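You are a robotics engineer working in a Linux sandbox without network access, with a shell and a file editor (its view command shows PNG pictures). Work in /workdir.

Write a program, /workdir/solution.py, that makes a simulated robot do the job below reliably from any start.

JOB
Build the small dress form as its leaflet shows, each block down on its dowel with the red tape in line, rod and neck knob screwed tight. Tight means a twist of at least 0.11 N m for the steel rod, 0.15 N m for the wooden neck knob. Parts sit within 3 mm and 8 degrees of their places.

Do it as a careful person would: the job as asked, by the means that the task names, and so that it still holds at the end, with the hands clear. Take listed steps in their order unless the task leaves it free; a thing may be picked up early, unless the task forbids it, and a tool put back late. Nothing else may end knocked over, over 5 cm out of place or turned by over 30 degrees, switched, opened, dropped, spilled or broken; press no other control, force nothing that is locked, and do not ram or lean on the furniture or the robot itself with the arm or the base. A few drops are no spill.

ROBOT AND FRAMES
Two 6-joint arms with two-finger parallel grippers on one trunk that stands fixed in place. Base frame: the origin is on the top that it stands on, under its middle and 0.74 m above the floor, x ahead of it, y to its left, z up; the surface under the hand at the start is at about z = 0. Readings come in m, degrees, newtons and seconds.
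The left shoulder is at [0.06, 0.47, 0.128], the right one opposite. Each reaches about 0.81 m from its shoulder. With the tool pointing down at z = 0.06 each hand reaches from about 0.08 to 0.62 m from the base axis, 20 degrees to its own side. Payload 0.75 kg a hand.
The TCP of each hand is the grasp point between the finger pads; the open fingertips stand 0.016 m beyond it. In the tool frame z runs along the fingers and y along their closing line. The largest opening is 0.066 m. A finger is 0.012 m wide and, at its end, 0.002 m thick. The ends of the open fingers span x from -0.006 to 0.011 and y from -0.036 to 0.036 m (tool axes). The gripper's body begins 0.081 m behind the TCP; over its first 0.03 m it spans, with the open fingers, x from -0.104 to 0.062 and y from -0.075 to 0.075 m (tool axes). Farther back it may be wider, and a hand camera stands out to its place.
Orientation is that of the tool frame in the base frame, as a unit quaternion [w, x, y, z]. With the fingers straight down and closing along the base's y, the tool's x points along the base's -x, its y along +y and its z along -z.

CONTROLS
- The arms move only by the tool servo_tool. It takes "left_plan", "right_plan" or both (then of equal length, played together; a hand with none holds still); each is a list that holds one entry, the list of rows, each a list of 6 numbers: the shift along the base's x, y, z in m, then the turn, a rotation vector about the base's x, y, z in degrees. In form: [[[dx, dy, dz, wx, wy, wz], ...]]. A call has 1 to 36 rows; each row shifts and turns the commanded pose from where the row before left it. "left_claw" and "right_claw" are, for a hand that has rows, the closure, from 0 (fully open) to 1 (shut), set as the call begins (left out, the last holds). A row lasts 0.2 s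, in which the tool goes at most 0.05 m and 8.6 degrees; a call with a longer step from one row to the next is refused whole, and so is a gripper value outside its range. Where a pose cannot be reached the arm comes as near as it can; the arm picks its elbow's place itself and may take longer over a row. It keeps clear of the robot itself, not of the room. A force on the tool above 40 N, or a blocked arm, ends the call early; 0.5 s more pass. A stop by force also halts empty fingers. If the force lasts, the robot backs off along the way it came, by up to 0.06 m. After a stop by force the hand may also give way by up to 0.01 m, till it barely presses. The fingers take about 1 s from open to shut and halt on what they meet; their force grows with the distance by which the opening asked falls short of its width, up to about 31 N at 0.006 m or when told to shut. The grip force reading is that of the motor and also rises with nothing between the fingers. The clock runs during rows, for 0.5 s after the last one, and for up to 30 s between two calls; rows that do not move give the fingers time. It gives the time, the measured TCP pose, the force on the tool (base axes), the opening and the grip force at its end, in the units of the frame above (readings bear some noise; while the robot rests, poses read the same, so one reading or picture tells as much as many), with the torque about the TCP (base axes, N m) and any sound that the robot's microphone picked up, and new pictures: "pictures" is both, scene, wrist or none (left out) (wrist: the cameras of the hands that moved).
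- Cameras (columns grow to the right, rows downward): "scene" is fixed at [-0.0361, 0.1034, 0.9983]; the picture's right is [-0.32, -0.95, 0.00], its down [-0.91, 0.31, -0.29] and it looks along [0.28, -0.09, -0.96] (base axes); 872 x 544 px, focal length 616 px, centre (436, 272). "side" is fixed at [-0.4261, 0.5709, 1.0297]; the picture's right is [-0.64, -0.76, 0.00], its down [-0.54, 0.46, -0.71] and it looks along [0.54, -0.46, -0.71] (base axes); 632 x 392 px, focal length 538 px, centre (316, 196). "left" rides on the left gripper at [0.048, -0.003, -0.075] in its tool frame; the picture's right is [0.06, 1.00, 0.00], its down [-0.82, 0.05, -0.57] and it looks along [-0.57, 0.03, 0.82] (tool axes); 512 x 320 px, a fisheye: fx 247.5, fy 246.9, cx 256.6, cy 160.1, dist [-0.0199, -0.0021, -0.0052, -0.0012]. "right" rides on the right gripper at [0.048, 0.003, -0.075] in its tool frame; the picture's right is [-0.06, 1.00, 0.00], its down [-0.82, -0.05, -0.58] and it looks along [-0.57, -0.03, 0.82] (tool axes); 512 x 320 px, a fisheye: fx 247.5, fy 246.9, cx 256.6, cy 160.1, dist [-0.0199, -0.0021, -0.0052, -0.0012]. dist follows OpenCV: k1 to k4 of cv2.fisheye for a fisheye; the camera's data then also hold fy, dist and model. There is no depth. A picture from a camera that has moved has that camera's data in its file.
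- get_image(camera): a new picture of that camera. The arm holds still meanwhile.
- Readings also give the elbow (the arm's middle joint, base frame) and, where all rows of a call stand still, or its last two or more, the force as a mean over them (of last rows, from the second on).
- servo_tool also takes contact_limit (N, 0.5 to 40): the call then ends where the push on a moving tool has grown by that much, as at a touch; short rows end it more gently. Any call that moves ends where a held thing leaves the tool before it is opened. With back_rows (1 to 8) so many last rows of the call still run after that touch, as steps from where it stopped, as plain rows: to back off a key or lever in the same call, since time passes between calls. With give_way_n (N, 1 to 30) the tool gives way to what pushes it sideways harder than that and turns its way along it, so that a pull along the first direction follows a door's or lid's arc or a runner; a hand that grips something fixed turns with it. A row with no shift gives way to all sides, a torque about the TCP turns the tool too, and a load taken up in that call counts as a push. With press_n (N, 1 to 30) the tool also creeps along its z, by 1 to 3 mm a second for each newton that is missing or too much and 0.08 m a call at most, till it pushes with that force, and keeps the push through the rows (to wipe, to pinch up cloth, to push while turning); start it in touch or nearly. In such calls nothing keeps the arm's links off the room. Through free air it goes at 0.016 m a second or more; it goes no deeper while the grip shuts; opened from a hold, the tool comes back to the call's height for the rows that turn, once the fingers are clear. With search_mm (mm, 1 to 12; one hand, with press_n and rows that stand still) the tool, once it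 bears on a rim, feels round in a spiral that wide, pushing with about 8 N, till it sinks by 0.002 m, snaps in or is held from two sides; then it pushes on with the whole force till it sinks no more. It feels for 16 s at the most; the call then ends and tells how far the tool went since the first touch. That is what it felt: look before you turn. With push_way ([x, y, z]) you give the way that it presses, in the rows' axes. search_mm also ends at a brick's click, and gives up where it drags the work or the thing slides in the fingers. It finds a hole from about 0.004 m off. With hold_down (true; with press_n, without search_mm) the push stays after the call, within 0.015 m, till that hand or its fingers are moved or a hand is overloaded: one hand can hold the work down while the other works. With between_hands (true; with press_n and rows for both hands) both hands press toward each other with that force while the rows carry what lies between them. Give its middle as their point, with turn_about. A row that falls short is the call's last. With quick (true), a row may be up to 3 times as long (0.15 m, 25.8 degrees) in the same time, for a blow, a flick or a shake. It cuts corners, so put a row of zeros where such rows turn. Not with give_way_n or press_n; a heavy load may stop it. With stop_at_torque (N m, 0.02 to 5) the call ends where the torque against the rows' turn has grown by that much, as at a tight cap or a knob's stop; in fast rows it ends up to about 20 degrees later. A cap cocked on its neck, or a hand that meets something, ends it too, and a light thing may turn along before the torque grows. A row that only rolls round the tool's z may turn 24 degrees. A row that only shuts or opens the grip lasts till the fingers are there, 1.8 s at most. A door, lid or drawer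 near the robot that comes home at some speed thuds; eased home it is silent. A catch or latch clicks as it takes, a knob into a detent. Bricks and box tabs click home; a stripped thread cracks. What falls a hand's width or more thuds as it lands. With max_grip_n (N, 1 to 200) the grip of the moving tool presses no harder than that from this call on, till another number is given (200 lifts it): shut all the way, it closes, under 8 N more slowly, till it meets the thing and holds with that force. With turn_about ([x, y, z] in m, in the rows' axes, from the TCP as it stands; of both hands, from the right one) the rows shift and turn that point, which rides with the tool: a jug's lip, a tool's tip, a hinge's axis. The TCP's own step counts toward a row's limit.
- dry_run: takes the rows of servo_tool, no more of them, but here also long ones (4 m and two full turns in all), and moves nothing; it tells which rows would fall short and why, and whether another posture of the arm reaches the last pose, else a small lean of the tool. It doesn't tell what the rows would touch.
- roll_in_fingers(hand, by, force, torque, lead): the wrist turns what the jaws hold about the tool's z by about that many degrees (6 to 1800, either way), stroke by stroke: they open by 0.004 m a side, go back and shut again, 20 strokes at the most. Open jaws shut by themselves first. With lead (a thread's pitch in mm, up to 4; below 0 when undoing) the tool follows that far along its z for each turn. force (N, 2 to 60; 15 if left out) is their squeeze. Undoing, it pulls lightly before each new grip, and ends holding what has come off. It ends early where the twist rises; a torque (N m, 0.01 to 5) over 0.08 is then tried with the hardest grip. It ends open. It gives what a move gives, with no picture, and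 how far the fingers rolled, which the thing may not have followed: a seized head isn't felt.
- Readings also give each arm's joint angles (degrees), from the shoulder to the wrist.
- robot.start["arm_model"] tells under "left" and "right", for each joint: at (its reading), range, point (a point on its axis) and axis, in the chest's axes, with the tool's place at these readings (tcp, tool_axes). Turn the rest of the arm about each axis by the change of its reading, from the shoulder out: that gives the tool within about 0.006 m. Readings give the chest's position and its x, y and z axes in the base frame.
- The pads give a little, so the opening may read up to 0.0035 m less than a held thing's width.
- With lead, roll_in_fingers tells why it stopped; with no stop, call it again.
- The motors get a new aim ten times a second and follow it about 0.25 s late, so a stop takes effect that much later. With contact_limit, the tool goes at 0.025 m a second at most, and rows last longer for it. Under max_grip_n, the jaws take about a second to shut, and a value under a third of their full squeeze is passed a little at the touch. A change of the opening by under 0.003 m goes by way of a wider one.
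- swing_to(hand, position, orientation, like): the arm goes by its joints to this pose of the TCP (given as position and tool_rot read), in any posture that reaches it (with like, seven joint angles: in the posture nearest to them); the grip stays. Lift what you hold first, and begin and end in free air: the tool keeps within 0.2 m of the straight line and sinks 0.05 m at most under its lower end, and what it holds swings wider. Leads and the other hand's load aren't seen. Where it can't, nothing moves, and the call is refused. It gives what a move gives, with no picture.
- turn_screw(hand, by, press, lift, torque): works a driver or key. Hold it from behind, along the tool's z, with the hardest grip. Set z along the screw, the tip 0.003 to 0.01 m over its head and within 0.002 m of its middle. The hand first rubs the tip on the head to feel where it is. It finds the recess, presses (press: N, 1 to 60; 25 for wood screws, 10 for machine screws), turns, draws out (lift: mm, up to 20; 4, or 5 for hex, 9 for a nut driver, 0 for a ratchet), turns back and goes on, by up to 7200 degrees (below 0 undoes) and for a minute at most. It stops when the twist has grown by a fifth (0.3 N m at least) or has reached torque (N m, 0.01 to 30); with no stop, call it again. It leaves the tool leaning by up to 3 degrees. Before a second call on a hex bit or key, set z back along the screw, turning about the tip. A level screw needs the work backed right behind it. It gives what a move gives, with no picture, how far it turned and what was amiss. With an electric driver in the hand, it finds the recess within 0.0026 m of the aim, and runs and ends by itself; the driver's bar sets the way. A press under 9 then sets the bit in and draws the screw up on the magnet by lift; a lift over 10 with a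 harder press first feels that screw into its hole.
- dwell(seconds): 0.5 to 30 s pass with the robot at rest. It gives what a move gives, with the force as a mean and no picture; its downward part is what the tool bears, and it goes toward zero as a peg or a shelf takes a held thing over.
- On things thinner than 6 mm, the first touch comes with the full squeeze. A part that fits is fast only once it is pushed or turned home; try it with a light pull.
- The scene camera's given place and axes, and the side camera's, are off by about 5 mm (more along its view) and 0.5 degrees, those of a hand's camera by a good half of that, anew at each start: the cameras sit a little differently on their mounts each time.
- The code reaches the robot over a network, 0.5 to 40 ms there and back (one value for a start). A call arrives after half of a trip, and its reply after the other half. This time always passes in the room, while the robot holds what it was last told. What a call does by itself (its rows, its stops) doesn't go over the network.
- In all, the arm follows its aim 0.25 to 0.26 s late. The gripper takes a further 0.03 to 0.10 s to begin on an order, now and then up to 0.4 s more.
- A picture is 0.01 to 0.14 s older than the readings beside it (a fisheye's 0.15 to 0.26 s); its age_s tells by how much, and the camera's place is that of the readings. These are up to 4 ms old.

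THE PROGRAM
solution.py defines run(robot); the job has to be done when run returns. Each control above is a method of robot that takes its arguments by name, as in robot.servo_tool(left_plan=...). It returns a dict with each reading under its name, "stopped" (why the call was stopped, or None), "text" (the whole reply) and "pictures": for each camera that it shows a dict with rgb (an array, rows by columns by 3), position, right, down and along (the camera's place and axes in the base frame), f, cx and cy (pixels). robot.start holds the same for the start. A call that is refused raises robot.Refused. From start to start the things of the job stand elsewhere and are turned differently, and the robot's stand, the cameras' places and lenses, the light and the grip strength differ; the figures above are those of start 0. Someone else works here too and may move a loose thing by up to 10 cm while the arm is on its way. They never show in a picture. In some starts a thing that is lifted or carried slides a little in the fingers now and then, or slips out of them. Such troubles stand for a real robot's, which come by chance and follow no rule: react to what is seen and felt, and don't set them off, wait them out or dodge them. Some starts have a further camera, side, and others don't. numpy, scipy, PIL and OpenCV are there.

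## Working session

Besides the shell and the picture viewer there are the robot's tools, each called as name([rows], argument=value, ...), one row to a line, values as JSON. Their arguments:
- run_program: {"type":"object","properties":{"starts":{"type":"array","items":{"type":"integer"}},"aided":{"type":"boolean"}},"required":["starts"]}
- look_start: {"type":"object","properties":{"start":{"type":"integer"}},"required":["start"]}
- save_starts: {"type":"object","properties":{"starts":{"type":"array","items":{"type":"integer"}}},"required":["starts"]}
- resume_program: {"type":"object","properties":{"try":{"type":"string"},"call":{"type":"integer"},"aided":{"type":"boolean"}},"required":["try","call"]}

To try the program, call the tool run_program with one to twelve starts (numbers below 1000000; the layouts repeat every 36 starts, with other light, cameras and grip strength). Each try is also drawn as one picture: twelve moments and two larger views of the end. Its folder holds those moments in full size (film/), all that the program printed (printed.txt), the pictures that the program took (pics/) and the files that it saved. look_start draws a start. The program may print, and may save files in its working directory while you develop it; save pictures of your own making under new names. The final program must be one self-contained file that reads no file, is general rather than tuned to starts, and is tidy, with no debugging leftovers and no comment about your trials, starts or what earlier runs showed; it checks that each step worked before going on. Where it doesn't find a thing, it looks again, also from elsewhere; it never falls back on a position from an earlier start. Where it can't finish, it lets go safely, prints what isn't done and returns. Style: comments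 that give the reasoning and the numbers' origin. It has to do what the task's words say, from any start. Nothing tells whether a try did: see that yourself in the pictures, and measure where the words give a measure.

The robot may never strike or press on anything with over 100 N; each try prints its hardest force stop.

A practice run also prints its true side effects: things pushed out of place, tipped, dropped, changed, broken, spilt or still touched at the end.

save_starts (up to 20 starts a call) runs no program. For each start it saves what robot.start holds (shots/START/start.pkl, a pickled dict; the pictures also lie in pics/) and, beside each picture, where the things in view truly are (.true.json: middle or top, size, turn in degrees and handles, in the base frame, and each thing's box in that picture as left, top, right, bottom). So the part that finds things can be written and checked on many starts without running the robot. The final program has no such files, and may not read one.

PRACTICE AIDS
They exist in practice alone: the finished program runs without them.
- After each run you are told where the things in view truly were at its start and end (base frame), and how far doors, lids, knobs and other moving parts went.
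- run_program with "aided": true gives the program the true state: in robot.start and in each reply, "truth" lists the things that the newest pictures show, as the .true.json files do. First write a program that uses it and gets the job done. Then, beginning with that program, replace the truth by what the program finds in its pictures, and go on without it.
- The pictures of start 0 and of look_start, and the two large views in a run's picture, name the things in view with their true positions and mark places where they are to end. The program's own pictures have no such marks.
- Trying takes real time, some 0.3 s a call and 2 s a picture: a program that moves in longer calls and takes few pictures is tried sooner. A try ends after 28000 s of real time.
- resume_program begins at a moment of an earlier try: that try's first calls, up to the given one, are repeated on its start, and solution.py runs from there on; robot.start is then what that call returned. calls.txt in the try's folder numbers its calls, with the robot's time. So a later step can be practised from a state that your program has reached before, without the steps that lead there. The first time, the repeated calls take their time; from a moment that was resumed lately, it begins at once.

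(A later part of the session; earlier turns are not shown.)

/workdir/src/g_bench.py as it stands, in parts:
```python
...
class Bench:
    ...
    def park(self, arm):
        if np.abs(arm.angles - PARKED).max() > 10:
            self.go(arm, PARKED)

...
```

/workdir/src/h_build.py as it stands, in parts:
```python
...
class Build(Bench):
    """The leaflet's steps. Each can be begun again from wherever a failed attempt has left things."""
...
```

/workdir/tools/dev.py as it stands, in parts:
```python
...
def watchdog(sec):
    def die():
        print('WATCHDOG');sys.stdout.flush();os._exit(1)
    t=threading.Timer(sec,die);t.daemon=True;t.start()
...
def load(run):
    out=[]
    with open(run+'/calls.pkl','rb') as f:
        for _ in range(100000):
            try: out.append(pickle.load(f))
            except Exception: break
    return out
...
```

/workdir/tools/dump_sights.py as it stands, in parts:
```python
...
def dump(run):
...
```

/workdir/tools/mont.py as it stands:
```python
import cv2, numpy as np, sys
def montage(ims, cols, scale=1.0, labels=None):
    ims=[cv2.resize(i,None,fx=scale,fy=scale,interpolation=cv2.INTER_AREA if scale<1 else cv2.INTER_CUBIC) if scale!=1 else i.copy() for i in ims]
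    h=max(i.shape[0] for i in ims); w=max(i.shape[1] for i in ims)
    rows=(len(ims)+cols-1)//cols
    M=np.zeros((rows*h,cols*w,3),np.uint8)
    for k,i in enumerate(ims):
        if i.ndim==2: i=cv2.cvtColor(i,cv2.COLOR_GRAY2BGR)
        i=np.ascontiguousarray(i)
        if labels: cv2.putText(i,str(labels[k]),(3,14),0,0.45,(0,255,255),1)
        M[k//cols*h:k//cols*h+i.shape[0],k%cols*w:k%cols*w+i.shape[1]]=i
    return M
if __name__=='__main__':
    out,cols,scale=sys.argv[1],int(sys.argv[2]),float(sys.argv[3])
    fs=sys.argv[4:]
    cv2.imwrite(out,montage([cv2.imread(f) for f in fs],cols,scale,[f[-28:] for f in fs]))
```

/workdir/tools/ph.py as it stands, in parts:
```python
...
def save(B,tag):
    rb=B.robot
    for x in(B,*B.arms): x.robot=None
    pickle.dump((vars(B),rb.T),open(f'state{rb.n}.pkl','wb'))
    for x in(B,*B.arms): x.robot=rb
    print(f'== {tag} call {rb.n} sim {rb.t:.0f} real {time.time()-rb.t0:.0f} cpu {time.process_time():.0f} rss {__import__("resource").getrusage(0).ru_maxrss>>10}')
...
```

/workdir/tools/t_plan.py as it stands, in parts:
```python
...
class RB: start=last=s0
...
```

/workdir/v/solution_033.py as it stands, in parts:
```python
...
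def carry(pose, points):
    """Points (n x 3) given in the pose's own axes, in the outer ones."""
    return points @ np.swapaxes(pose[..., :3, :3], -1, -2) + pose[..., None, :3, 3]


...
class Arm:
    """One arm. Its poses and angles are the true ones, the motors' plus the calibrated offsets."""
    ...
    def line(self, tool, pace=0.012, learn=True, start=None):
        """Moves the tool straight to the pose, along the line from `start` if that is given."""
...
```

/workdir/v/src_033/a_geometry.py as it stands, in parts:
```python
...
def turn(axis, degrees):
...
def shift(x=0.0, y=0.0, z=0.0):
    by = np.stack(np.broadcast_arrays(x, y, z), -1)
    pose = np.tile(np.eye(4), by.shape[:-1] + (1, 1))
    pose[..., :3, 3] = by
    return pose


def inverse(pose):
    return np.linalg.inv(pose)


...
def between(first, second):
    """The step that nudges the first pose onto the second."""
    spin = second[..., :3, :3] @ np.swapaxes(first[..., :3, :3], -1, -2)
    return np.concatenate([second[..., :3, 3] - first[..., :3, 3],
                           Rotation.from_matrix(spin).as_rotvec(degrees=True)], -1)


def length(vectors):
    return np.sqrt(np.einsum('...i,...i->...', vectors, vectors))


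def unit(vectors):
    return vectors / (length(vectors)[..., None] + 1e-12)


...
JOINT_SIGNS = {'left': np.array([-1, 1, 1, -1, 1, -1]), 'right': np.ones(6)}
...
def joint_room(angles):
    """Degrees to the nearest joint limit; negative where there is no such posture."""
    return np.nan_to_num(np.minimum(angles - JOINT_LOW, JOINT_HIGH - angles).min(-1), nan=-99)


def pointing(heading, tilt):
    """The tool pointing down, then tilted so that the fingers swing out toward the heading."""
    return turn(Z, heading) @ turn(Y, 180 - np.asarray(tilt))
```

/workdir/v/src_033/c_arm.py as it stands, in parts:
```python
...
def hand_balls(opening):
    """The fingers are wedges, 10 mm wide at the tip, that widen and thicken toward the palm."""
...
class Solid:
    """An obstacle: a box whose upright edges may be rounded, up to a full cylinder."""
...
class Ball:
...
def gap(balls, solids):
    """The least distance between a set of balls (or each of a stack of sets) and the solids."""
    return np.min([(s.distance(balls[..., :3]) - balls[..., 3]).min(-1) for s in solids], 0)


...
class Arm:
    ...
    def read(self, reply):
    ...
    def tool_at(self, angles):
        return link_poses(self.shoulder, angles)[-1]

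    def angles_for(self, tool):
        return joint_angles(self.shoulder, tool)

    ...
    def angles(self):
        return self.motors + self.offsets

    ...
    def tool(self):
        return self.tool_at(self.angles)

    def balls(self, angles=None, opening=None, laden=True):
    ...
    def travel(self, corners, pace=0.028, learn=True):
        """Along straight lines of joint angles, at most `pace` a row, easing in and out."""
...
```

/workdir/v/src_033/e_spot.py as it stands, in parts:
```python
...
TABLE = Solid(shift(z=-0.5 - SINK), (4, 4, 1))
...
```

```bash
cd /workdir; sed -n '/def empty_hands/,$p' src/h_build.py; diff v/src_032/g_bench.py src/g_bench.py
```

```text
    def empty_hands(self):
        """Takes a held part off the form, straight up, and stands it on the table before letting go."""
        self.arms[0].call('dwell', seconds=1)  # by then, fingers that have lost their part are shut
        for arm in self.arms:
            part = arm.held
            with contextlib.suppress(Trouble, self.robot.Refused):
                if part and part not in self.mounted and arm.opening > 0.003:
                    pose = arm.tool @ arm.hold
                    way_up = self.way_down(part, 0.012)[0, :3, 3] - pose[:3, 3]
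                    if length(way_up[:2]) < 0.03 and way_up[Z] > 0.003:
                        self.park(arm.other)
                        self.steer(arm, shift(*way_up) @ pose)
                    self.put_aside(arm)
            if arm.held:
                with contextlib.suppress(Trouble):
                    self.let_go(arm)
                arm.held, part.pose, part.last_place = None, None, arm.tool[:3, 3]

    def recover(self, part):
        """Frees the hands, finds the form again and looks whether the part in work is on it."""
        self.empty_hands()
        for arm in self.arms:
            self.park(arm)
            arm.grip(FULL_OPENING)  # shut fingers would hide the middle of the picture
        if self.foot.pose is not None:
            self.refit(self.foot, self.look(self.scene), doubt=(0.004, 0.004, 0))
        self.find(self.foot)
        self.stand_form()
        if part.pose is not None and not self.on_axis(part.pose):
            return
        seat = shift(z=0.004) @ self.seat(part)
        views = self.inspect(self.nearest_arm(self.foot), seat[:3, 3] + (0, 0, 0.012))
        yaws = turn(Z, np.arange(0, 360, 20 if part.shape.is_block else 360))
        score, _, pose = max(contest([(part, guess) for guess in seat @ yaws], views, self.known(part), 0.004),
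                             key=lambda result: result[0])
        print('      on form', part.name, round(score, 2), between(seat, pose) * MM)  #DEV
        self.snap(part, pose, views)  #DEV
        if score > FAIR_FIT and self.on_axis(pose):
            part.pose = pose
        elif part.pose is not None:
            self.mounted.pop(part, None)
            part.lose()

    def persist(self, part):
        """Mounts a part. After trouble it begins anew from what is then seen, and the more often the
        same kind of trouble has come up, the more it varies its choices."""
        step = {self.rod: self.fit_rod, self.knob: self.fit_knob}.get(part, self.thread)
        self.whim, kinds = 0, []
        for attempt in range(1, ATTEMPTS + 1):
            try:
                if kinds:
                    self.recover(part)
                self.find(self.foot)
                self.find(part)
                return step(part)
            except (Trouble, self.robot.Refused, np.linalg.LinAlgError) as trouble:
                print(f'{part.name}, attempt {attempt}: {trouble}')
                kinds.append([letter for letter in str(trouble) if letter.isalpha()])
                self.whim = 0.6 * kinds.count(kinds[-1]) - 0.3
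        raise Hopeless(f'{ATTEMPTS} attempts at the {part.name} failed')

    def withdraw(self):
        self.empty_hands()
        for arm in self.arms:
            with contextlib.suppress(Trouble, self.robot.Refused):
                self.park(arm)


def run(robot):
    build = Build(robot)
    to_do = build.parts[1:]
    try:
        build.get_bearings()
        save(build, 'bearings')  #DEV
        while to_do:
            build.persist(to_do[0])
            save(build, to_do[0].name)  #DEV
            to_do.pop(0)
        print('The dress form is built.')
    except (Trouble, Hopeless, robot.Refused) as reason:
        print(f"Not done: {', '.join(part.name for part in to_do)} ({reason}).")
    finally:
        build.withdraw()
30c30
<         self.dice, self.setbacks = np.random.default_rng(0), 0
---
>         self.dice, self.whim = np.random.default_rng(0), 0
34c34
<         return costs + self.dice.uniform(0, min(0.3 * self.setbacks, 0.9), np.shape(costs))
---
>         return costs + self.dice.uniform(0, self.whim, np.shape(costs))
132c132,133
<             pose, score = fit(shape, part.pose if lean else level(part.pose), views, (*doubt, lean, lean, lean or spin), others)
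---
>             guess = part.pose if lean else level(part.pose)
>             pose, score = fit(shape, guess, views, (*doubt, lean, lean, lean or spin), others)
154c155,156
<         merit = 60 * clear.clip(None, 0.02) - 4 * distance[able] + tilt[able] / 100 + self.dice.uniform(0, 0.1, len(clear))
---
>         merit = 60 * clear.clip(None, 0.02) - 4 * distance[able] + tilt[able] / 100
>         merit += self.dice.uniform(0, 0.1, len(merit))
282c284,285
<         return joint_room(angles).min() > -3 and gap(arm.balls(angles, laden=False), self.solids(arm.held)).min() > -0.001
---
>         return (joint_room(angles).min() > -3
>                 and gap(arm.balls(angles, laden=False), self.solids(arm.held)).min() > -0.001)
375,376c378,379
<     def shove(self, part, count=6000):
<         """Pushes the part some 45 mm, with the shut fingertips low on its side: if possible to where
---
>     def shove(self, part, count=10000):
>         """Pushes the part 45 or 70 mm, with the shut fingertips low on its side: if possible to where
380,381c383,384
<         ways = turn(Z, np.arange(0, 360, 10))[:, :3, X]
<         ends = shift(*0.045 * ways.T) @ self.afloat(part)
---
>         pushes = np.vstack([far * turn(Z, np.arange(0, 360, 10))[:, :3, X] for far in (0.045, 0.07)])
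>         ends = shift(*pushes.T) @ self.afloat(part)
383c386
<                    - 100 * beside(spot + 0.045 * ways, self.obstacles(part))
---
>                    + 100 * (length(pushes) - beside(spot + pushes, self.obstacles(part)))
385,386c388,389
<         ways, outlook = np.resize(ways, (count, 3)), np.resize(outlook, count)
<         starts = spot + ways * (((skin - spot) @ ways.T).min(0)[:, None] - 0.015)
---
>         pushes, outlook = np.resize(pushes, (count, 3)), np.resize(outlook, count)
>         touches = spot + unit(pushes) * ((skin - spot) @ unit(pushes).T).min(0)[:, None]
388,390c391,393
<         tools = pointing(heading, tilt) @ turn(Z, roll) @ shift(z=-FINGERTIP)
<         paths = np.stack([shift(*(starts + along * ways + (0, 0, up)).T) @ tools
<                           for along, up in ((0, 0.05), (0, 0), (0.03, 0), (0.06, 0), (0.045, 0.05))], 1)
---
>         tools, back = pointing(heading, tilt) @ turn(Z, roll) @ shift(z=-FINGERTIP), -0.015 * unit(pushes)
>         paths = np.stack([shift(*(touches + along + (0, 0, up)).T) @ tools for along, up in
>                           ((back, 0.05), (back, 0), (pushes / 3, 0), (pushes, 0), (pushes + back, 0.05))], 1)
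397c400
<         print('  shove', part.name, arm.hand, spot * 1e3, ways[best], outlook[best].round(1), lean_of(path[0]).round())  #DEV
---
>         print('  shove', part.name, arm.hand, spot * 1e3, pushes[best] * 1e3, outlook[best].round(1), lean_of(path[0]).round())  #DEV
```

```bash
cd /workdir; python3 - <<'EOF'
from PIL import Image
ims=[Image.open(f'runs/033_start1029/pics/{n}_scene.png').crop((100,150,520,490)).resize((630,510)) for n in (564,602,631,659,686,809)]
o=Image.new('RGB',(1890,1020))
for i,m in enumerate(ims): o.paste(m,(i%3*630,i//3*510))
o.save('/tmp/o.png')
EOF
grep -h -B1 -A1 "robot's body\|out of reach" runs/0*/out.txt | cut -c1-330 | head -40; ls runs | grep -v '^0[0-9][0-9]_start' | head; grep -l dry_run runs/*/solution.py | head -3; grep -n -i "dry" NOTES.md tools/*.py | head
```

```text
r [200. -50. 500.] err [ 2.8  2.1 -1.9] [-0.5 -0.2 -1.3] F [0.5, -1.4, -1.1] w 0.0658 None 45.4 
r [200. -50. 500.] err [ 0.8  2.4 -2.1] [-4.9 -6.4 -0.4] F [-0.8, -2.0, -2.1] w 0.0658 None 48.1 ['right hand out of reach, approached as far as the arm can: row 11 (row 11: joint 6 at its end (1 is at the shoulder); short by 0.002 m and 7.0 degrees)']
hip [43. 32. 69.  8. 97. 23.]
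--
[ 65.7  15.1  64.9   4.3 104.9 155.6] [0.02, -0.42, 0.05]
   [6] servo_tool: None ['right hand out of reach, approached as far as the arm can: row 3 (row 3: joint 6 at its end (1 is at the shoulder); short by 0.0 m and 6.0 degrees)']
[6] turned tcp [217.5 -87.1 255.8]  w 0.0105 F [1.3, 1.6, 7.9] ('teel rod', [0.216, -0.092, 0.166], -46.0, 0) ('orm foot', [0.215, -0.092, 0.017], 79.0, 0)
--
  fetch riser right 55.0 [ 218.8 -358.6   -0.6] None
   [362] servo_tool: None ["right hand out of reach, approached as far as the arm can: row 18 (row 18: the arm would meet the robot's body; short by 0.005 m and 2.0 degrees)"]
riser, attempt 1: the right arm stopped: out of reach
  fetch riser right 55.0 [ 218.8 -358.6   -0.6] None
   [364] servo_tool: None ["right hand out of reach, approached as far as the arm can: row 1 (row 1: the arm would meet the robot's body; short by 0.01 m and 4.0 degrees)"]
riser, attempt 2: the right arm stopped: out of reach
Traceback (most recent call last):
--
  fetch neck piece right 55.0 [  77.1 -281.2   -3. ] None
   [658] servo_tool: None ["right hand out of reach, approached as far as the arm can: row 25 (row 25: the arm would meet the robot's body; short by 0.006 m and 4.0 degrees)"]
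neck piece, attempt 1: the right arm stopped: out of reach
  fetch neck piece right 55.0 [  77.1 -281.2   -3. ] None
   [660] servo_tool: None ["right hand out of reach, approached as far as the arm can: row 1 (row 1: the arm would meet the robot's body; short by 0.005 m and 3.0 degrees)"]
neck piece, attempt 2: the right arm stopped: out of reach
Traceback (most recent call last):
--
  fetch riser right 55.0 [ 269.  -401.5   11.9] None
   [245] servo_tool: None ["right hand out of reach, approached as far as the arm can: row 27 (row 27: the arm would meet the robot's body; short by 0.005 m and 4.0 degrees)"]
riser, attempt 1: the right arm stopped: out of reach
  fetch riser right 55.0 [ 269.  -401.5   11.9] None
--
      stroke 2100 False [ -2.8  -0.6 240.7] q6 36.0 [-0.2, -2.3, -0.4] [0.08, -0.12, 0.09] 0.0091 true [1. 0.] z 0.022 yaw 142.0 tilt 0 rod 142.0 foot -89.0 0
   [261] servo_tool: None ["left hand out of reach, approached as far as the arm can: row 24 (row 24: the arm would meet the robot's body; short by 0.01 m and 2.0 degrees)"]
rod, attempt 1: the left arm stopped: out of reach
      refit foot 0.75 [-1.4  4.8  0.   0.  -0.   0. ]
--
      refit neck knob 0.72 [ 0.2 -0.8 -2.   0.7 -2.6 -0.2]
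   [694] servo_tool: None ["right hand out of reach, approached as far as the arm can: row 4 (row 4: the arm would meet the robot's body; short by 0.005 m and 0.0 degrees)"]
neck knob, attempt 1: the right arm stopped: out of reach
      refit foot 0.91 [-0.9 -1.3  0.  -0.  -0.   0. ]
--
      refit neck knob 0.74 [-0.1 -0.7 -1.5  0.7 -2.1 -0.4]
runs/021_start9/solution.py
runs/024_start76/solution.py
runs/024_start79/solution.py
tools/t_x.py:4:D=pickle.load(open(glob.glob('/workdir/runs/021*/dry.pkl')[0],'rb'));a=Arm(RB,'right');OK=[];BAD=[]
```

View /tmp/o.png

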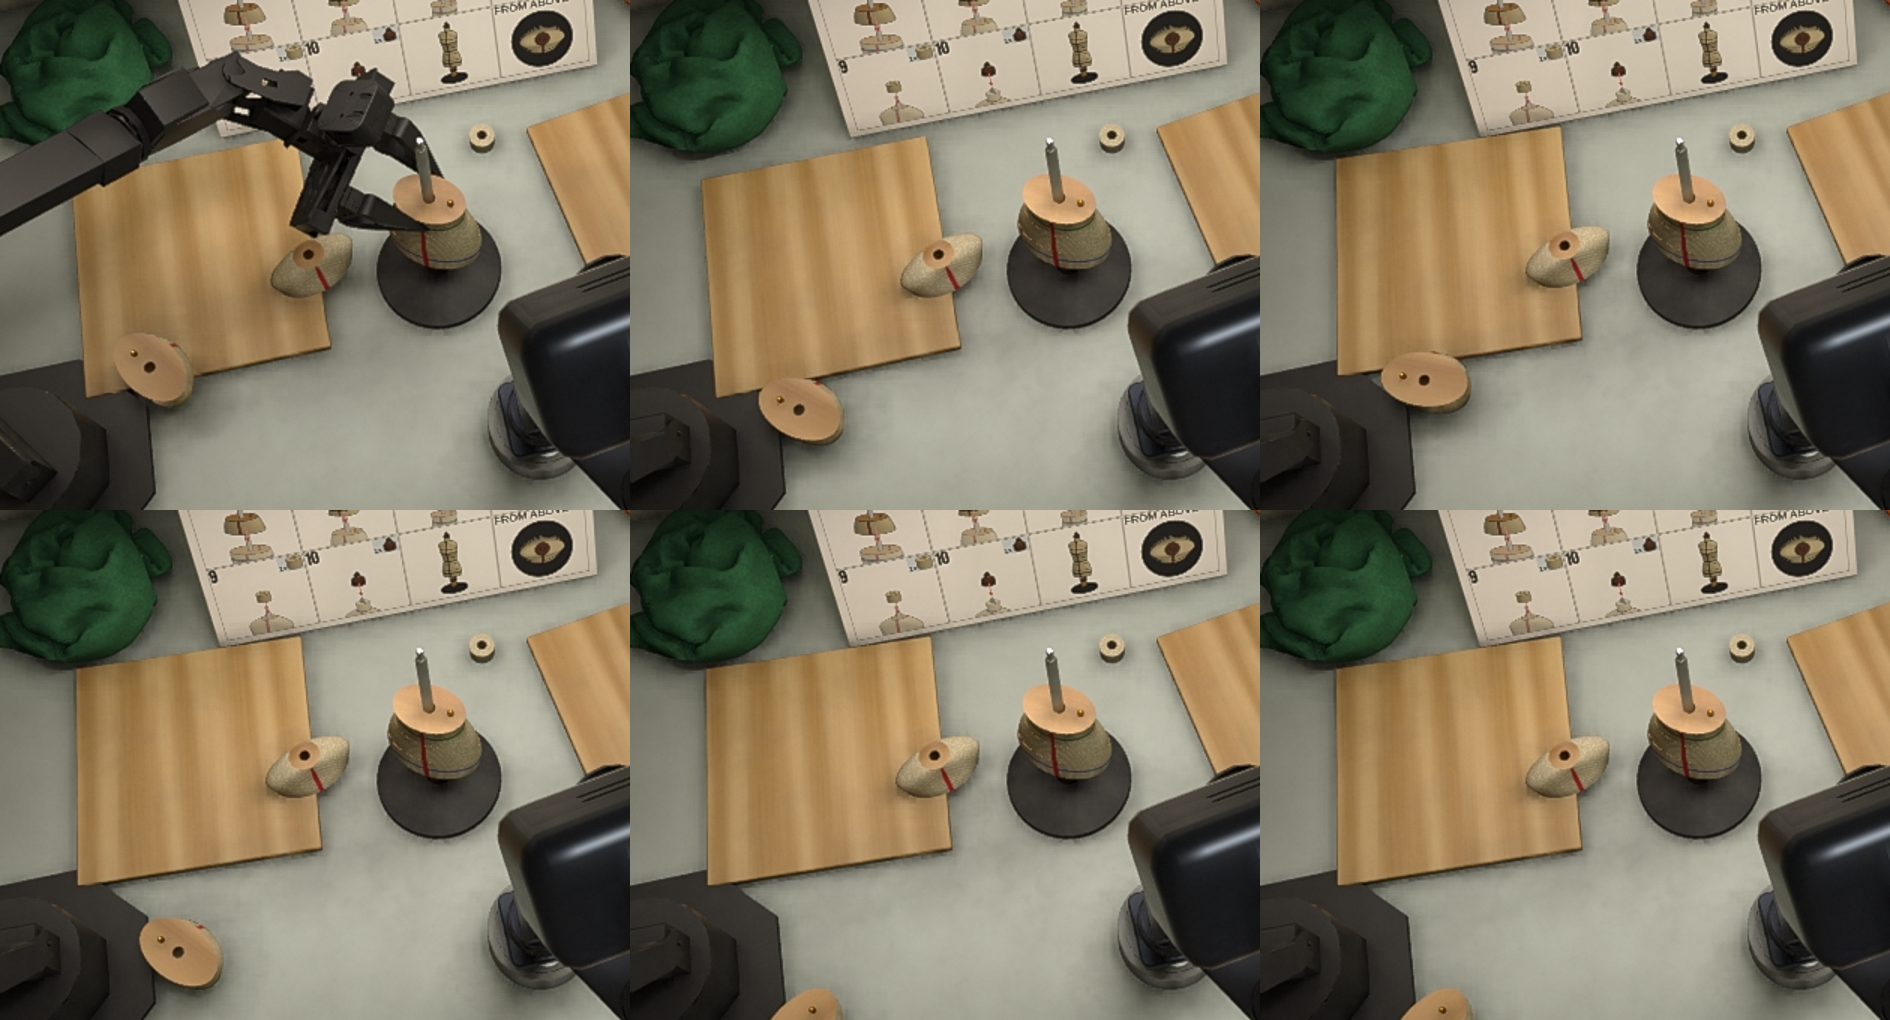

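```bash
cd /workdir; cat runs/021_start9/solution.py; cat tools/t_x.py; cat /tmp/s.py; grep -n "dry_run" -B8 -A8 runs/024_start76/solution.py | head -40; sed -n '/JOINT_LOW/,$p' src/a_geometry.py; python3 - <<'EOF'
import pickle,glob
D=pickle.load(open(glob.glob('/workdir/runs/021*/dry.pkl')[0],'rb'));print(len(D));
for d in D[:4]: print(d[1:] if len(d)>1 else d)
EOF
```

```text
import os; os.environ['OMP_NUM_THREADS']=os.environ['OPENBLAS_NUM_THREADS']='1'
import sys; sys.path.insert(0,'/workdir/tools')
from ph import *
def run(robot):
    watchdog(330);B=Build(robot);t0=time.time();out=[]
    for arm in sorted(B.arms, key=lambda arm: -abs(arm.tool[Y, 3])):
        waist = arm.angles[0]
        arm.travel([arm.angles_for(shift(*arm.tool[:2, 3], 0.355) @ pointing(waist, 40) @ turn(Z, waist))]);B.park(arm)
    rg=np.random.default_rng(int(abs(robot.start['left_position'][1])*1e4));a=B.arms[1];a.travel([[0,-20,110,0,60,0]]);q0=a.angles
    for i in range(900):
        if time.time()-t0>200: break
        Q=rg.uniform(JOINT_LOW,JOINT_HIGH,(3000,6));Q[:,0]=rg.uniform(-30,130,3000);T=a.tool_at(Q)[:,:3,3]
        near=(length((T-a.shoulder)[:,:2])<.13) if i%3 else (length(T[:,:2])<.08)
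        q=Q[near&(T[:,2]>.01)&(T[:,2]<.4)][0]
        path=q0+(q-q0)*np.r_[0,np.linspace(.08,.5,6),np.linspace(.52,1,30)][:,None];P=a.tool_at(path);P[0]=a.aim
        try: out.append((path[1:],robot.dry_run(right_plan=[between(P[:-1],P[1:]).tolist()])['text']))
        except robot.Refused as e: pass
    pickle.dump(out,open('dry.pkl','wb'));print(len(out))
from t_plan import *
import re
from scipy.optimize import minimize
D=pickle.load(open(glob.glob('/workdir/runs/021*/dry.pkl')[0],'rb'));a=Arm(RB,'right');OK=[];BAD=[]
print(len(D),[t[:260] for _,t in D if 'body' in t][0])
for path,t in D:
    if length((a.tool_at(path[-1])[:3,3]-a.shoulder)[:2])>.14: continue
    m=re.search(r"row (\d+): the arm would meet the robot's body",t)
    if m:
        k=int(re.search(r"rows? (\d+)",t).group(1))
        if k>1: BAD.append(path[k-1]);OK.append(path[k-2])
    elif 'short' not in t: OK.append(path[-1])
OK,BAD=a.tool_at(np.array(OK)),a.tool_at(np.array(BAD));print(len(OK),len(BAD))
ims=[]
for t in(0.016,-.03,-.08):
  im=np.full((700,440,3),255,np.uint8)
  for g in range(0,700,100): cv2.line(im,(0,699-g),(440,699-g),(220,220,220));cv2.line(im,(g,0),(g,700),(220,220,220))
  for T,c in((OK,(0,160,0)),(BAD,(0,0,255))):
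    P=carry(T,np.linspace((0,0,t),(0,0,t-.01),2))-np.r_[a.shoulder[:2],0];Q=np.int32(np.stack([length(P[...,:2])*2000,699-P[...,2]*2000],-1))
    for q in Q: cv2.line(im,tuple(q[0].tolist()),tuple(q[1].tolist()),c);cv2.circle(im,tuple(q[0].tolist()),2,c,-1)
  ims.append(im)
cv2.imwrite('../v/a.png',np.hstack(ims))
import sys; sys.path.insert(0,'/workdir/tools')
from t_plan import *
class R2(RB): pass
for seed in range(2):
    B0=restore(R2,'032_start165',548);B=Sim(RB);B.__dict__.update(vars(B0));B.log='';B.dice=np.random.default_rng(seed);p=B.cur=B.parts[6]
    del R2.n
    t=time.time();B.fetch(p,B.way_down(p,.012));print(B.log,time.time()-t)
1361-                    for (x, y, _), sizes in [((0, 0, 0), ((0.055, 0.12), (0.035, 1)))]
1362-                    + [(arm.shoulder, ((0.11, 0.02), (0.07, 0.05), (0.048, 0.17))) for arm in self.arms]
1363-                    for radius, height in sizes]
1364-        fixtures += [Solid(shift(leaflet) @ turn(Y, LEAFLET_LEAN) @ shift(0.1), (0.2, 2, 0.612)),
1365-                     Solid(shift(leaflet + 0.4), (0.4, 2, 2)), Solid(shift(leaflet + 0.11, 0, 0.68), (0.4, 2, 0.2))]
1366-        self.area = (TABLE_GRID[..., X] < leaflet) & (beside(TABLE_GRID, fixtures) > 0.005)
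1367-        plane = top_view(views, BOARD_HEIGHT)
1368-        self.boards = find_boards(plane, self.area)
1369:        # The robot itself refuses to go within these balls round its arms' bases (as dry_run shows).
1370-        keep_out = [Ball((*arm.shoulder[:2], 0.05), 0.128) for arm in self.arms]
1371-        self.fixtures = fixtures + keep_out + find_clothes(plane, self.boards)
1372-        self.survey(views, self.area)
1373-
1374-    def survey(self, views, area):
1375-        """Checks that the loose parts in view are still where they were, and finds the others."""
1376-        def check_all():
1377-            for part in self.known(*self.mounted):
JOINT_LOW = np.array([-170, -90, 23, -165, 14, -168])
JOINT_HIGH = np.array([170, 67, 168, 165, 122, 168])


def link_poses(shoulder, angles):
    """The poses of the six links, each with its origin on its joint's axis, and of the tool."""
    reaches = (shoulder, None, UPPER_ARM, (0, 0, FOREARM), None, None)
    pose, poses = np.eye(4), []
    for k, (axis, reach) in enumerate(zip(JOINT_AXES, reaches)):
        joint = turn(axis, angles[..., k])
        if reach is not None:
            joint[..., :3, 3] = reach
        pose = pose @ joint
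        poses.append(pose)
    return poses + [pose @ shift(z=WRIST_TO_TCP)]


def joint_angles(shoulder, tool):
    """Angles that reach the tool's pose with the elbow up and the wrist bent; nan out of reach."""
    wrist = tool[..., :3, 3] - WRIST_TO_TCP * tool[..., :3, 2] - shoulder
    upper, crook = length(UPPER_ARM), np.arctan2(UPPER_ARM[X], UPPER_ARM[Z])
    cosine = (length(wrist) ** 2 - upper ** 2 - FOREARM ** 2) / (2 * upper * FOREARM)
    bend = np.arccos(np.where(np.abs(cosine) <= 1, cosine, np.nan))
    waist = np.arctan2(wrist[..., Y], wrist[..., X])
    lift = (np.arctan2(length(wrist[..., :2]), wrist[..., Z])
            - np.arctan2(FOREARM * np.sin(bend), upper + FOREARM * cosine))
    rest = turn(Y, -np.degrees(lift + bend)) @ turn(Z, -np.degrees(waist)) @ tool
    return np.degrees(np.stack([
        waist, lift - crook, bend + crook, np.arctan2(rest[..., 1, 2], rest[..., 0, 2]),
        np.arccos(np.clip(rest[..., 2, 2], -1, 1)), np.arctan2(rest[..., 2, 1], -rest[..., 2, 0])], -1))


def joint_room(angles):
    """Degrees to the nearest joint limit; negative where there is no such posture."""
    return np.nan_to_num(np.minimum(angles - JOINT_LOW, JOINT_HIGH - angles).min(-1), nan=-99)


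def pointing(heading, tilt):
    """The tool pointing down, then tilted so that the fingers swing out toward the heading."""
    return turn(Z, heading) @ turn(Y, 180 - np.asarray(tilt))


381
("right hand would fall short: row 33, 34, 35, 36 (row 33: the arm would meet the robot's body; short by 0.007 m and 2.0 degrees; no clear posture reaches the last pose from here)",)
("right hand would fall short: row 13, 14, 15, 16, 17, 18, 19, 20, 21, 22, 23, 24, 25, 26, 27, 28, 29, 30, 31, 32, 33, 34, 35, 36 (row 13: the arm would meet the robot's body; short by 0.007 m and 4.0 degrees; no clear posture reaches the last pose from here)",)
('every row is in reach',)
('every row is in reach',)
```

```bash
cd /workdir; cat > solution.py <<'EOF'
import os; os.environ['OMP_NUM_THREADS']=os.environ['OPENBLAS_NUM_THREADS']='1'
import sys; sys.path.insert(0,'/workdir/tools')
from ph import *
def run(robot):
    watchdog(260);B=Build(robot);t0=time.time();out=[]
    for arm in sorted(B.arms, key=lambda arm: -abs(arm.tool[Y, 3])):
        waist = arm.angles[0]
        arm.travel([arm.angles_for(shift(*arm.tool[:2, 3], 0.355) @ pointing(waist, 40) @ turn(Z, waist))]);B.park(arm)
    seed=int(abs(robot.start['left_position'][1])*1e4)
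    rg=np.random.default_rng(seed);a=B.arms[int(seed!=1850)];sg=JOINT_SIGNS[a.hand];a.travel([np.array([50,-25,100,0,70,0])*sg]);q0=a.angles
    ko=[Ball((*a.shoulder[:2],.05),.128),Solid(shift(0,0),(.11,.11,.24),.055),Solid(shift(0,0),(.07,.07,2),.035),Solid(shift(-0.085, a.shoulder[Y]), (0.12, 0.12, 0.1))]
    N=150000
    P=rg.uniform((-.15,-.1,0),(.3,.55,.1),(N,3))*(1,np.sign(a.shoulder[1]),1)
    T=shift(*P.T)@pointing(rg.uniform(0,360,N),rg.uniform(0,90,N))@turn(Z,rg.uniform(0,360,N));Q=a.angles_for(T);Q=Q[joint_room(Q)>0]
    b=a.balls(Q,.066);g=gap(b,ko);Q=Q[(g>-.012)&(g<.06)&(gap(b,[TABLE])>0)&(rg.random(len(Q))>g/.07)];print(len(Q),a.hand)
    for q in Q:
        if time.time()-t0>150: break
        path=q0+(q-q0)*np.r_[0,np.linspace(.08,.6,8),np.linspace(.62,1,28)][:,None];P=a.tool_at(path);P[0]=a.aim
        try: out.append((path[1:],robot.dry_run(**{a.hand+'_plan':[between(P[:-1],P[1:]).tolist()]})['text']))
        except robot.Refused as e: pass
    pickle.dump((a.hand,out),open('dry.pkl','wb'));print(len(out))
EOF
```

```text
(no output)
```

run_program(starts=[0,9], aided=true)

```text
start 0: the program ran to its end; ended at 19 s after 622 calls; force stops 0; side effects: none; picture: runs/035_start0/film.png
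truly, at the start (base frame, m): dress form foot middle [0.28, -0.038, 0.017], turned 119.0 degrees; turned wooden riser middle [0.219, -0.362, 0.016], turned 57.0 degrees; hip block middle [0.376, 0.145, 0.035], turned -84.0 degrees; high hip block middle [0.13, 0.154, 0.02], turned 83.0 degrees; waist block middle [0.23, 0.251, 0.034], turned 48.0 degrees; bust block middle [0.347, 0.303, 0.039], turned -58.0 degrees; shoulder block middle [0.289, 0.143, 0.031], turned -87.0 degrees; neck piece middle [0.157, -0.251, 0.009], turned 31.0 degrees; steel rod middle [0.361, -0.317, 0.149], turned 87.0 degrees; wooden neck knob middle [0.283, -0.364, 0.015], turned -55.0 degrees; dress form leaflet middle [0.525, -0.045, 0.133], turned -90.0 degrees; block board middle [0.29, 0.205, 0.006], turned -90.0 degrees; stem board middle [0.294, -0.264, 0.012], turned -93.0 degrees; green t-shirt middle [0.533, 0.304, 0.029], its own corners (two of the hem, then the upper outer ends) [[0.553, 0.352, 0.002], [0.547, 0.286, 0.001], [0.553, 0.218, 0.001], [0.495, 0.369, 0.001]], the middle of its top edge [0.518, 0.249, 0.022], 20% lying open; folded brown shorts middle [0.482, 0.281, 0.627], turned -91.0 degrees; folded teal shorts middle [0.485, 0.278, 0.643], turned -89.0 degrees
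truly, at the end (base frame, m): dress form foot middle [0.28, -0.038, 0.017], turned 119.0 degrees; turned wooden riser middle [0.219, -0.362, 0.016], turned 57.0 degrees; hip block middle [0.376, 0.145, 0.035], turned -84.0 degrees; high hip block middle [0.13, 0.154, 0.02], turned 83.0 degrees; waist block middle [0.23, 0.251, 0.034], turned 48.0 degrees; bust block middle [0.347, 0.303, 0.039], turned -58.0 degrees; shoulder block middle [0.289, 0.143, 0.031], turned -87.0 degrees; neck piece middle [0.157, -0.251, 0.009], turned 31.0 degrees; steel rod middle [0.361, -0.317, 0.149], turned 87.0 degrees; wooden neck knob middle [0.283, -0.364, 0.015], turned -55.0 degrees; block board middle [0.29, 0.205, 0.006], turned -90.0 degrees; orange t-shirt middle [0.543, -0.394, 0.029], its own corners (two of the hem, then the upper outer ends) [[0.523, -0.442, 0.002], [0.529, -0.376, 0.001], [0.523, -0.308, 0.001], [0.581, -0.459, 0.001]], the middle of its top edge [0.558, -0.339, 0.022], 20% lying open; folded brown shorts middle [0.482, 0.281, 0.627], turned -91.0 degrees; folded teal shorts middle [0.485, 0.278, 0.643], turned -89.0 degrees; green t-shirt middle [0.533, 0.304, 0.029], its own corners (two of the hem, then the upper outer ends) [[0.553, 0.352, 0.002], [0.547, 0.286, 0.001], [0.553, 0.218, 0.001], [0.495, 0.369, 0.001]], the middle of its top edge [0.518, 0.249, 0.022], 20% lying open; stem board middle [0.294, -0.264, 0.012], turned -93.0 degrees
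24416 left
617

start 9: the program ran to its end; ended at 24 s after 655 calls; force stops 0; side effects: none; picture: runs/035_start9/film.png
truly, at the start (base frame, m): dress form foot middle [0.172, -0.137, 0.017], turned -90.0 degrees; turned wooden riser middle [0.269, -0.402, 0.028], turned -35.0 degrees; hip block middle [0.324, 0.06, 0.035], turned -84.0 degrees; high hip block middle [0.096, 0.114, 0.028], turned 136.0 degrees; waist block middle [0.326, -0.065, 0.022], turned -92.0 degrees; bust block middle [0.33, 0.197, 0.039], turned -81.0 degrees; shoulder block middle [0.214, 0.145, 0.031], turned -77.0 degrees; neck piece middle [0.055, -0.223, 0.009], turned 175.0 degrees; steel rod middle [0.326, -0.393, 0.149], turned 89.0 degrees; wooden neck knob middle [0.313, -0.144, 0.015], turned 125.0 degrees; block board middle [0.238, 0.119, 0.006], turned -90.0 degrees; dress form leaflet middle [0.475, -0.145, 0.133], turned -90.0 degrees; stem board middle [0.257, -0.341, 0.012], turned -91.0 degrees; green t-shirt middle [0.483, 0.204, 0.029], its own corners (two of the hem, then the upper outer ends) [[0.503, 0.252, 0.002], [0.497, 0.186, 0.001], [0.503, 0.118, 0.001], [0.445, 0.269, 0.001]], the middle of its top edge [0.468, 0.149, 0.022], 20% lying open; thread stand base middle [0.375, -0.145, 0.638], turned -90.0 degrees; orange t-shirt middle [0.494, -0.493, 0.029], its own corners (two of the hem, then the upper outer ends) [[0.474, -0.541, 0.002], [0.479, -0.476, 0.001], [0.473, -0.408, 0.001], [0.531, -0.559, 0.001]], the middle of its top edge [0.508, -0.439, 0.022], 20% lying open
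truly, at the end (base frame, m): dress form foot middle [0.172, -0.137, 0.017], turned -90.0 degrees; turned wooden riser middle [0.269, -0.402, 0.028], turned -35.0 degrees; hip block middle [0.324, 0.06, 0.035], turned -84.0 degrees; high hip block middle [0.096, 0.114, 0.028], turned 136.0 degrees; waist block middle [0.326, -0.065, 0.022], turned -92.0 degrees; bust block middle [0.33, 0.197, 0.039], turned -81.0 degrees; shoulder block middle [0.214, 0.145, 0.031], turned -77.0 degrees; neck piece middle [0.055, -0.223, 0.009], turned 175.0 degrees; steel rod middle [0.326, -0.393, 0.149], turned 89.0 degrees; wooden neck knob middle [0.313, -0.144, 0.015], turned 125.0 degrees; thread stand base middle [0.375, -0.145, 0.638], turned -90.0 degrees; dress form leaflet middle [0.475, -0.145, 0.133], turned -90.0 degrees; purple shorts middle [0.314, 0.484, 0.022], its own corners (two of the hem, then the upper outer ends) [[0.291, 0.428, 0.002], [0.297, 0.537, 0.001], [0.32, 0.531, 0.015], [0.342, 0.524, 0.001]], the middle of its top edge [0.299, 0.57, 0.024], 29% lying open; stem board middle [0.257, -0.341, 0.012], turned -91.0 degrees; folded brown shorts middle [0.432, 0.181, 0.627], turned -91.0 degrees; folded teal shorts middle [0.435, 0.179, 0.643], turned -89.0 degrees
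24568 right
650
```

```bash
cd /workdir; cp v/solution_033.py solution.py; cat > /tmp/k.py <<'EOF'
import sys; sys.path.insert(0,'/workdir/tools')
from t_plan import *
import re,collections
a=Arm(RB,'right');OK=[];BAD=[];why=collections.Counter();SH=[]
for f in glob.glob('/workdir/runs/035*/dry.pkl')+glob.glob('/workdir/runs/021*/dry.pkl'):
    D=pickle.load(open(f,'rb'));h,D=D if '035' in f else('right',D);sg=JOINT_SIGNS[h]*JOINT_SIGNS['right']
    for path,t in D:
        path=path*sg
        m=re.search(r"\(row (\d+): ([^;]*); short by ([\d.]+) m and ([\d.]+)",t)
        why[m.group(2) if m else t]+=1
        if m and 'body' in m.group(2):
            k=int(m.group(1))
            if k>2: BAD.append(path[k-1]);OK.append(path[k-3]);SH.append((float(m.group(3)),float(m.group(4))))
        elif not m: OK.append(path[-1])
OK,BAD,SH=np.array(OK),np.array(BAD),np.array(SH)
if __name__=='__main__':
  print(why,JOINT_SIGNS,len(OK),len(BAD))
  ko=[Ball((*a.shoulder[:2],.05),.128),Solid(shift(0,0),(.11,.11,.24),.055),Solid(shift(0,0),(.07,.07,2),.035),Solid(shift(-0.085, a.shoulder[Y]), (0.12, 0.12, 0.1))]
  im=np.full((1000,1500,3),255,np.uint8)
  def px(p): return (int((.2-p[1])*1800),int((.35-p[0])*1800))
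  cv2.circle(im,px(a.shoulder),int(.128*1800),(0,0,0));cv2.circle(im,px((0,0)),int(.055*1800),(0,0,0))
  for Q,c in((OK,(0,180,0)),(BAD,(0,0,255))):
    g=gap(a.balls(Q,.066),ko);print(np.percentile(g,[0,1,5,25,50,75,95,99,100])*1e3)
    for q,gg in zip(Q,g):
        if gg>0.002:
            T=a.tool_at(q);P=carry(T,np.array([[0,0,.016],[0,0,-.1]]))
            if c[2]: cv2.line(im,px(P[0]),px(P[1]),c)
            cv2.circle(im,px(P[0]),3,c,-1)
  cv2.imwrite('/tmp/o.png',im)
EOF
python3 /tmp/k.py
```

```text
Counter({'every row is in reach': 1166, "the arm would meet the robot's body": 482}) {'left': array([-1,  1,  1, -1,  1, -1]), 'right': array([1., 1., 1., 1., 1., 1.])} 1648 482
[-69.1 -55.2 -40.4  -7.3  12.   35.9  54.6  55.   55. ]
[-73.4 -64.7 -55.4 -41.2 -24.4  -8.4  24.3  32.6  46.3]
```

View /tmp/o.png

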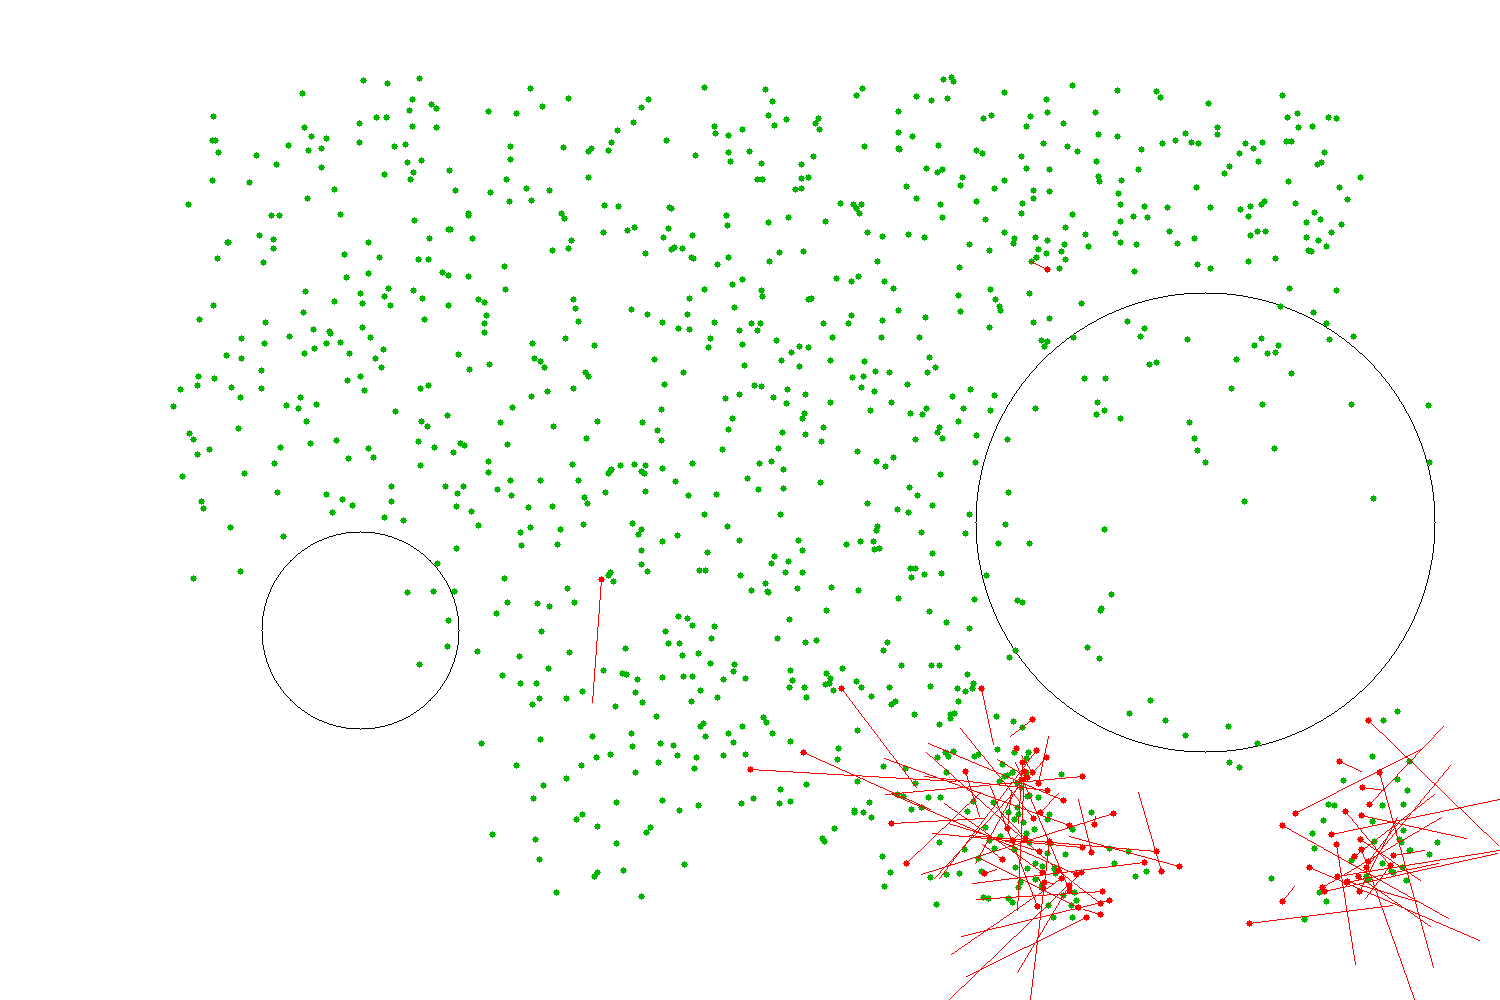

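```bash
cd /workdir; cat > /tmp/k2.py <<'EOF'
import sys; sys.path.insert(0,'/tmp')
from k import *
from scipy.optimize import least_squares
TO,TB=a.tool_at(OK),a.tool_at(BAD)
near=lambda T:length((T[:,:3,3]-a.shoulder)[:,:2])<.33
TB=TB[near(TB)];TO=TO[near(TO)];print(len(TO),len(TB))
TO=shift(0,.47)@TO;TB=shift(0,.47)@TB
HB=hand_balls(.066)
def body(P,p):
    return np.min([length(P-(x,0,z))-r for x,z,r in p.reshape(-1,3)],0)
def report(name,g,p0):
    r=least_squares(lambda p:np.r_[(0.001-g(TO,p)).clip(0),(g(TB,p)+.001).clip(0)],p0,loss='soft_l1',f_scale=.003)
    o,b=g(TO,r.x),g(TB,r.x);print(name,r.x*1e3,'cost',round(r.cost*1e6),'\n  ok',np.percentile(o,[0,1,3,10])*1e3,'bad',np.percentile(b,[0,5,50,90,97,99,100])*1e3);return r.x
report('myhand 2',lambda T,p:(body(carry(T,HB[:,:3]),p)-HB[:,3]).min(-1),[.06,.05,.11,-.08,.05,.1])
report('myhand 3',lambda T,p:(body(carry(T,HB[:,:3]),p)-HB[:,3]).min(-1),[.06,.03,.11,-.08,.05,.1,.06,.1,.07])
def g2(T,p,n=6):
    H=p[n:].reshape(-1,4);H=np.vstack([H,H*(1,-1,1,1)]);return (body(carry(T,H[:,:3]),p[:n])-H[:,3]).min(-1)
report('free',g2,[.06,.05,.11,-.08,.05,.1, 0,.02,0,.02, 0,.02,-.09,.05, -.07,0.001,-.12,.04])
report('free3',lambda T,p:g2(T,p,9),[.06,.03,.11,-.08,.05,.1,.06,.1,.07, 0,.02,0,.02, 0,.02,-.09,.05, -.07,0.001,-.12,.04])
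EOF
python3 /tmp/k2.py
```

```text
1007 279
myhand 2 [ 61.5  41.  112.5 -92.1  45.   76.9] cost 6445 
  ok [-51.  -17.9 -11.3   2.6] bad [-55.2 -26.6  -4.4   8.2  21.8 176.6 199.6]
myhand 3 [ 61.1  34.4 113.7 -92.1  45.   76.9  71.5 139.5  41.5] cost 6199 
  ok [-54.1 -15.5 -10.1   2.3] bad [-58.  -25.9  -4.6   8.3  15.4 176.5 199.9]
free [  62.4   42.7  111.9  -92.4   50.5   75.3    0.6   31.6   -3.3   15.4   -4.8   26.7  -88.    57.1  -83.2   22.2 -130.    21.2] cost 5973 
  ok [-51.2 -16.1  -9.1   1.7] bad [-53.3 -24.6  -4.5   5.6  23.5 178.9 202.7]
free3 [  63.5   36.6  121.6  -92.9   51.7   84.    46.8  154.8   50.3    0.3   31.4   -5.5    7.7    2.4   35.8  -78.7   35.1  -51.4    1.7 -136.1   43.1] cost 5722 
  ok [-55.9 -16.7  -7.9   1.7] bad [-58.7 -25.1  -4.5   6.   12.1 180.1 204.2]
```

```bash
cd /workdir; cat > /tmp/k3.py <<'EOF'
exec(open('/tmp/k2.py').read().split("report('myhand 2'")[0])
low=lambda T:(T[:,2,3]<.16)&(T[:,1,3]<.24)
TO,TB=TO[low(TO)],TB[low(TB)];print(len(TO),len(TB))
p=report('myhand 2',lambda T,p:(body(carry(T,HB[:,:3]),p)-HB[:,3]).min(-1),[.06,.05,.11,-.08,.05,.1])
def g2(T,p,n=6):
    H=p[n:].reshape(-1,4);H=np.vstack([H,H*(1,-1,1,1)]);return (body(carry(T,H[:,:3]),p[:n])-H[:,3]).min(-1)
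report('free',g2,[.06,.05,.11,-.08,.05,.1, 0,.02,0,.02, 0,.02,-.09,.05, -.07,0.001,-.12,.04])
ims=[]
for c,r in(((.06,0,.041),.112),((-.092,0,.045),.077)):
  row=[]
  for ax in(0,1):
    im=np.full((500,700,3),255,np.uint8)
    for b in HB: cv2.circle(im,(int(350+b[ax]*1600),int(400+b[2]*1600)),int(b[3]*1600),(200,200,200))
    for T,col in((TO,(0,160,0)),(TB,(0,0,255))):
        P=carry(inverse(T),np.array([c]))[:,0];d=length(P[:,None]-HB[:,:3])-HB[:,3]-r;k=d.argmin(1)
        for P_,k_,d_ in zip(P,k,d.min(1)):
            if d_<.02:
                s=HB[k_,:3]+unit(P_-HB[k_,:3])*(HB[k_,3]);e=HB[k_,:3]+unit(P_-HB[k_,:3])*(HB[k_,3]+d_)
                if (d_>0)==(col[2]>0):
                  cv2.line(im,(int(350+s[ax]*1600),int(400+s[2]*1600)),(int(350+e[ax]*1600),int(400+e[2]*1600)),col)
                cv2.circle(im,(int(350+e[ax]*1600),int(400+e[2]*1600)),2,col,-1)
    row.append(im)
  ims.append(np.hstack(row))
cv2.imwrite('/tmp/o.png',np.vstack(ims))
for R in(.118,.122,.128):
  for z in(.04,.05):
    g=lambda T:(body(carry(T,HB[:,:3]),np.array([.06,z,R,-.092,.047,.086]))-HB[:,3]).min(-1)
    print(R,z,(g(TO)<.002).sum(),(g(TB)>.002).sum(),np.sort(g(TB))[-8:]*1e3)
EOF
python3 /tmp/k3.py
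```

```text
1007 279
753 266
myhand 2 [ 64.   39.1 110.5 -91.8  46.6  76.4] cost 2883 
  ok [-52.  -17.4 -11.9   1.3] bad [-56.2 -25.9  -4.4   7.4  12.6  17.9  28.8]
free [  65.6   40.9  116.6  -92.3   50.    82.9    0.5   29.7   -7.4   11.7   -4.8   28.1  -78.    45.1  -65.3    0.  -150.9   42.7] cost 2300 
  ok [-53.5 -17.9  -9.7   0.4] bad [-56.4 -23.9  -4.5   4.9   9.5  11.7  31.4]
0.118 0.04 193 26 [ 8.1  8.2 10.8 11.2 11.9 12.6 16.1 21.2]
0.118 0.05 222 14 [ 3.9  4.6  6.   8.5  9.1 11.1 11.5 13.7]
0.122 0.04 234 11 [ 4.1  4.2  6.8  7.2  7.9  8.6 12.1 17.2]
0.122 0.05 275 5 [-0.1  0.6  2.   4.5  5.1  7.1  7.5  9.7]
0.128 0.04 306 3 [-0.9 -0.5  0.8  1.2  1.9  2.6  6.1 11.2]
0.128 0.05 352 1 [-4.  -1.5 -0.9 -0.9 -0.5  1.1  1.5  3.7]
```

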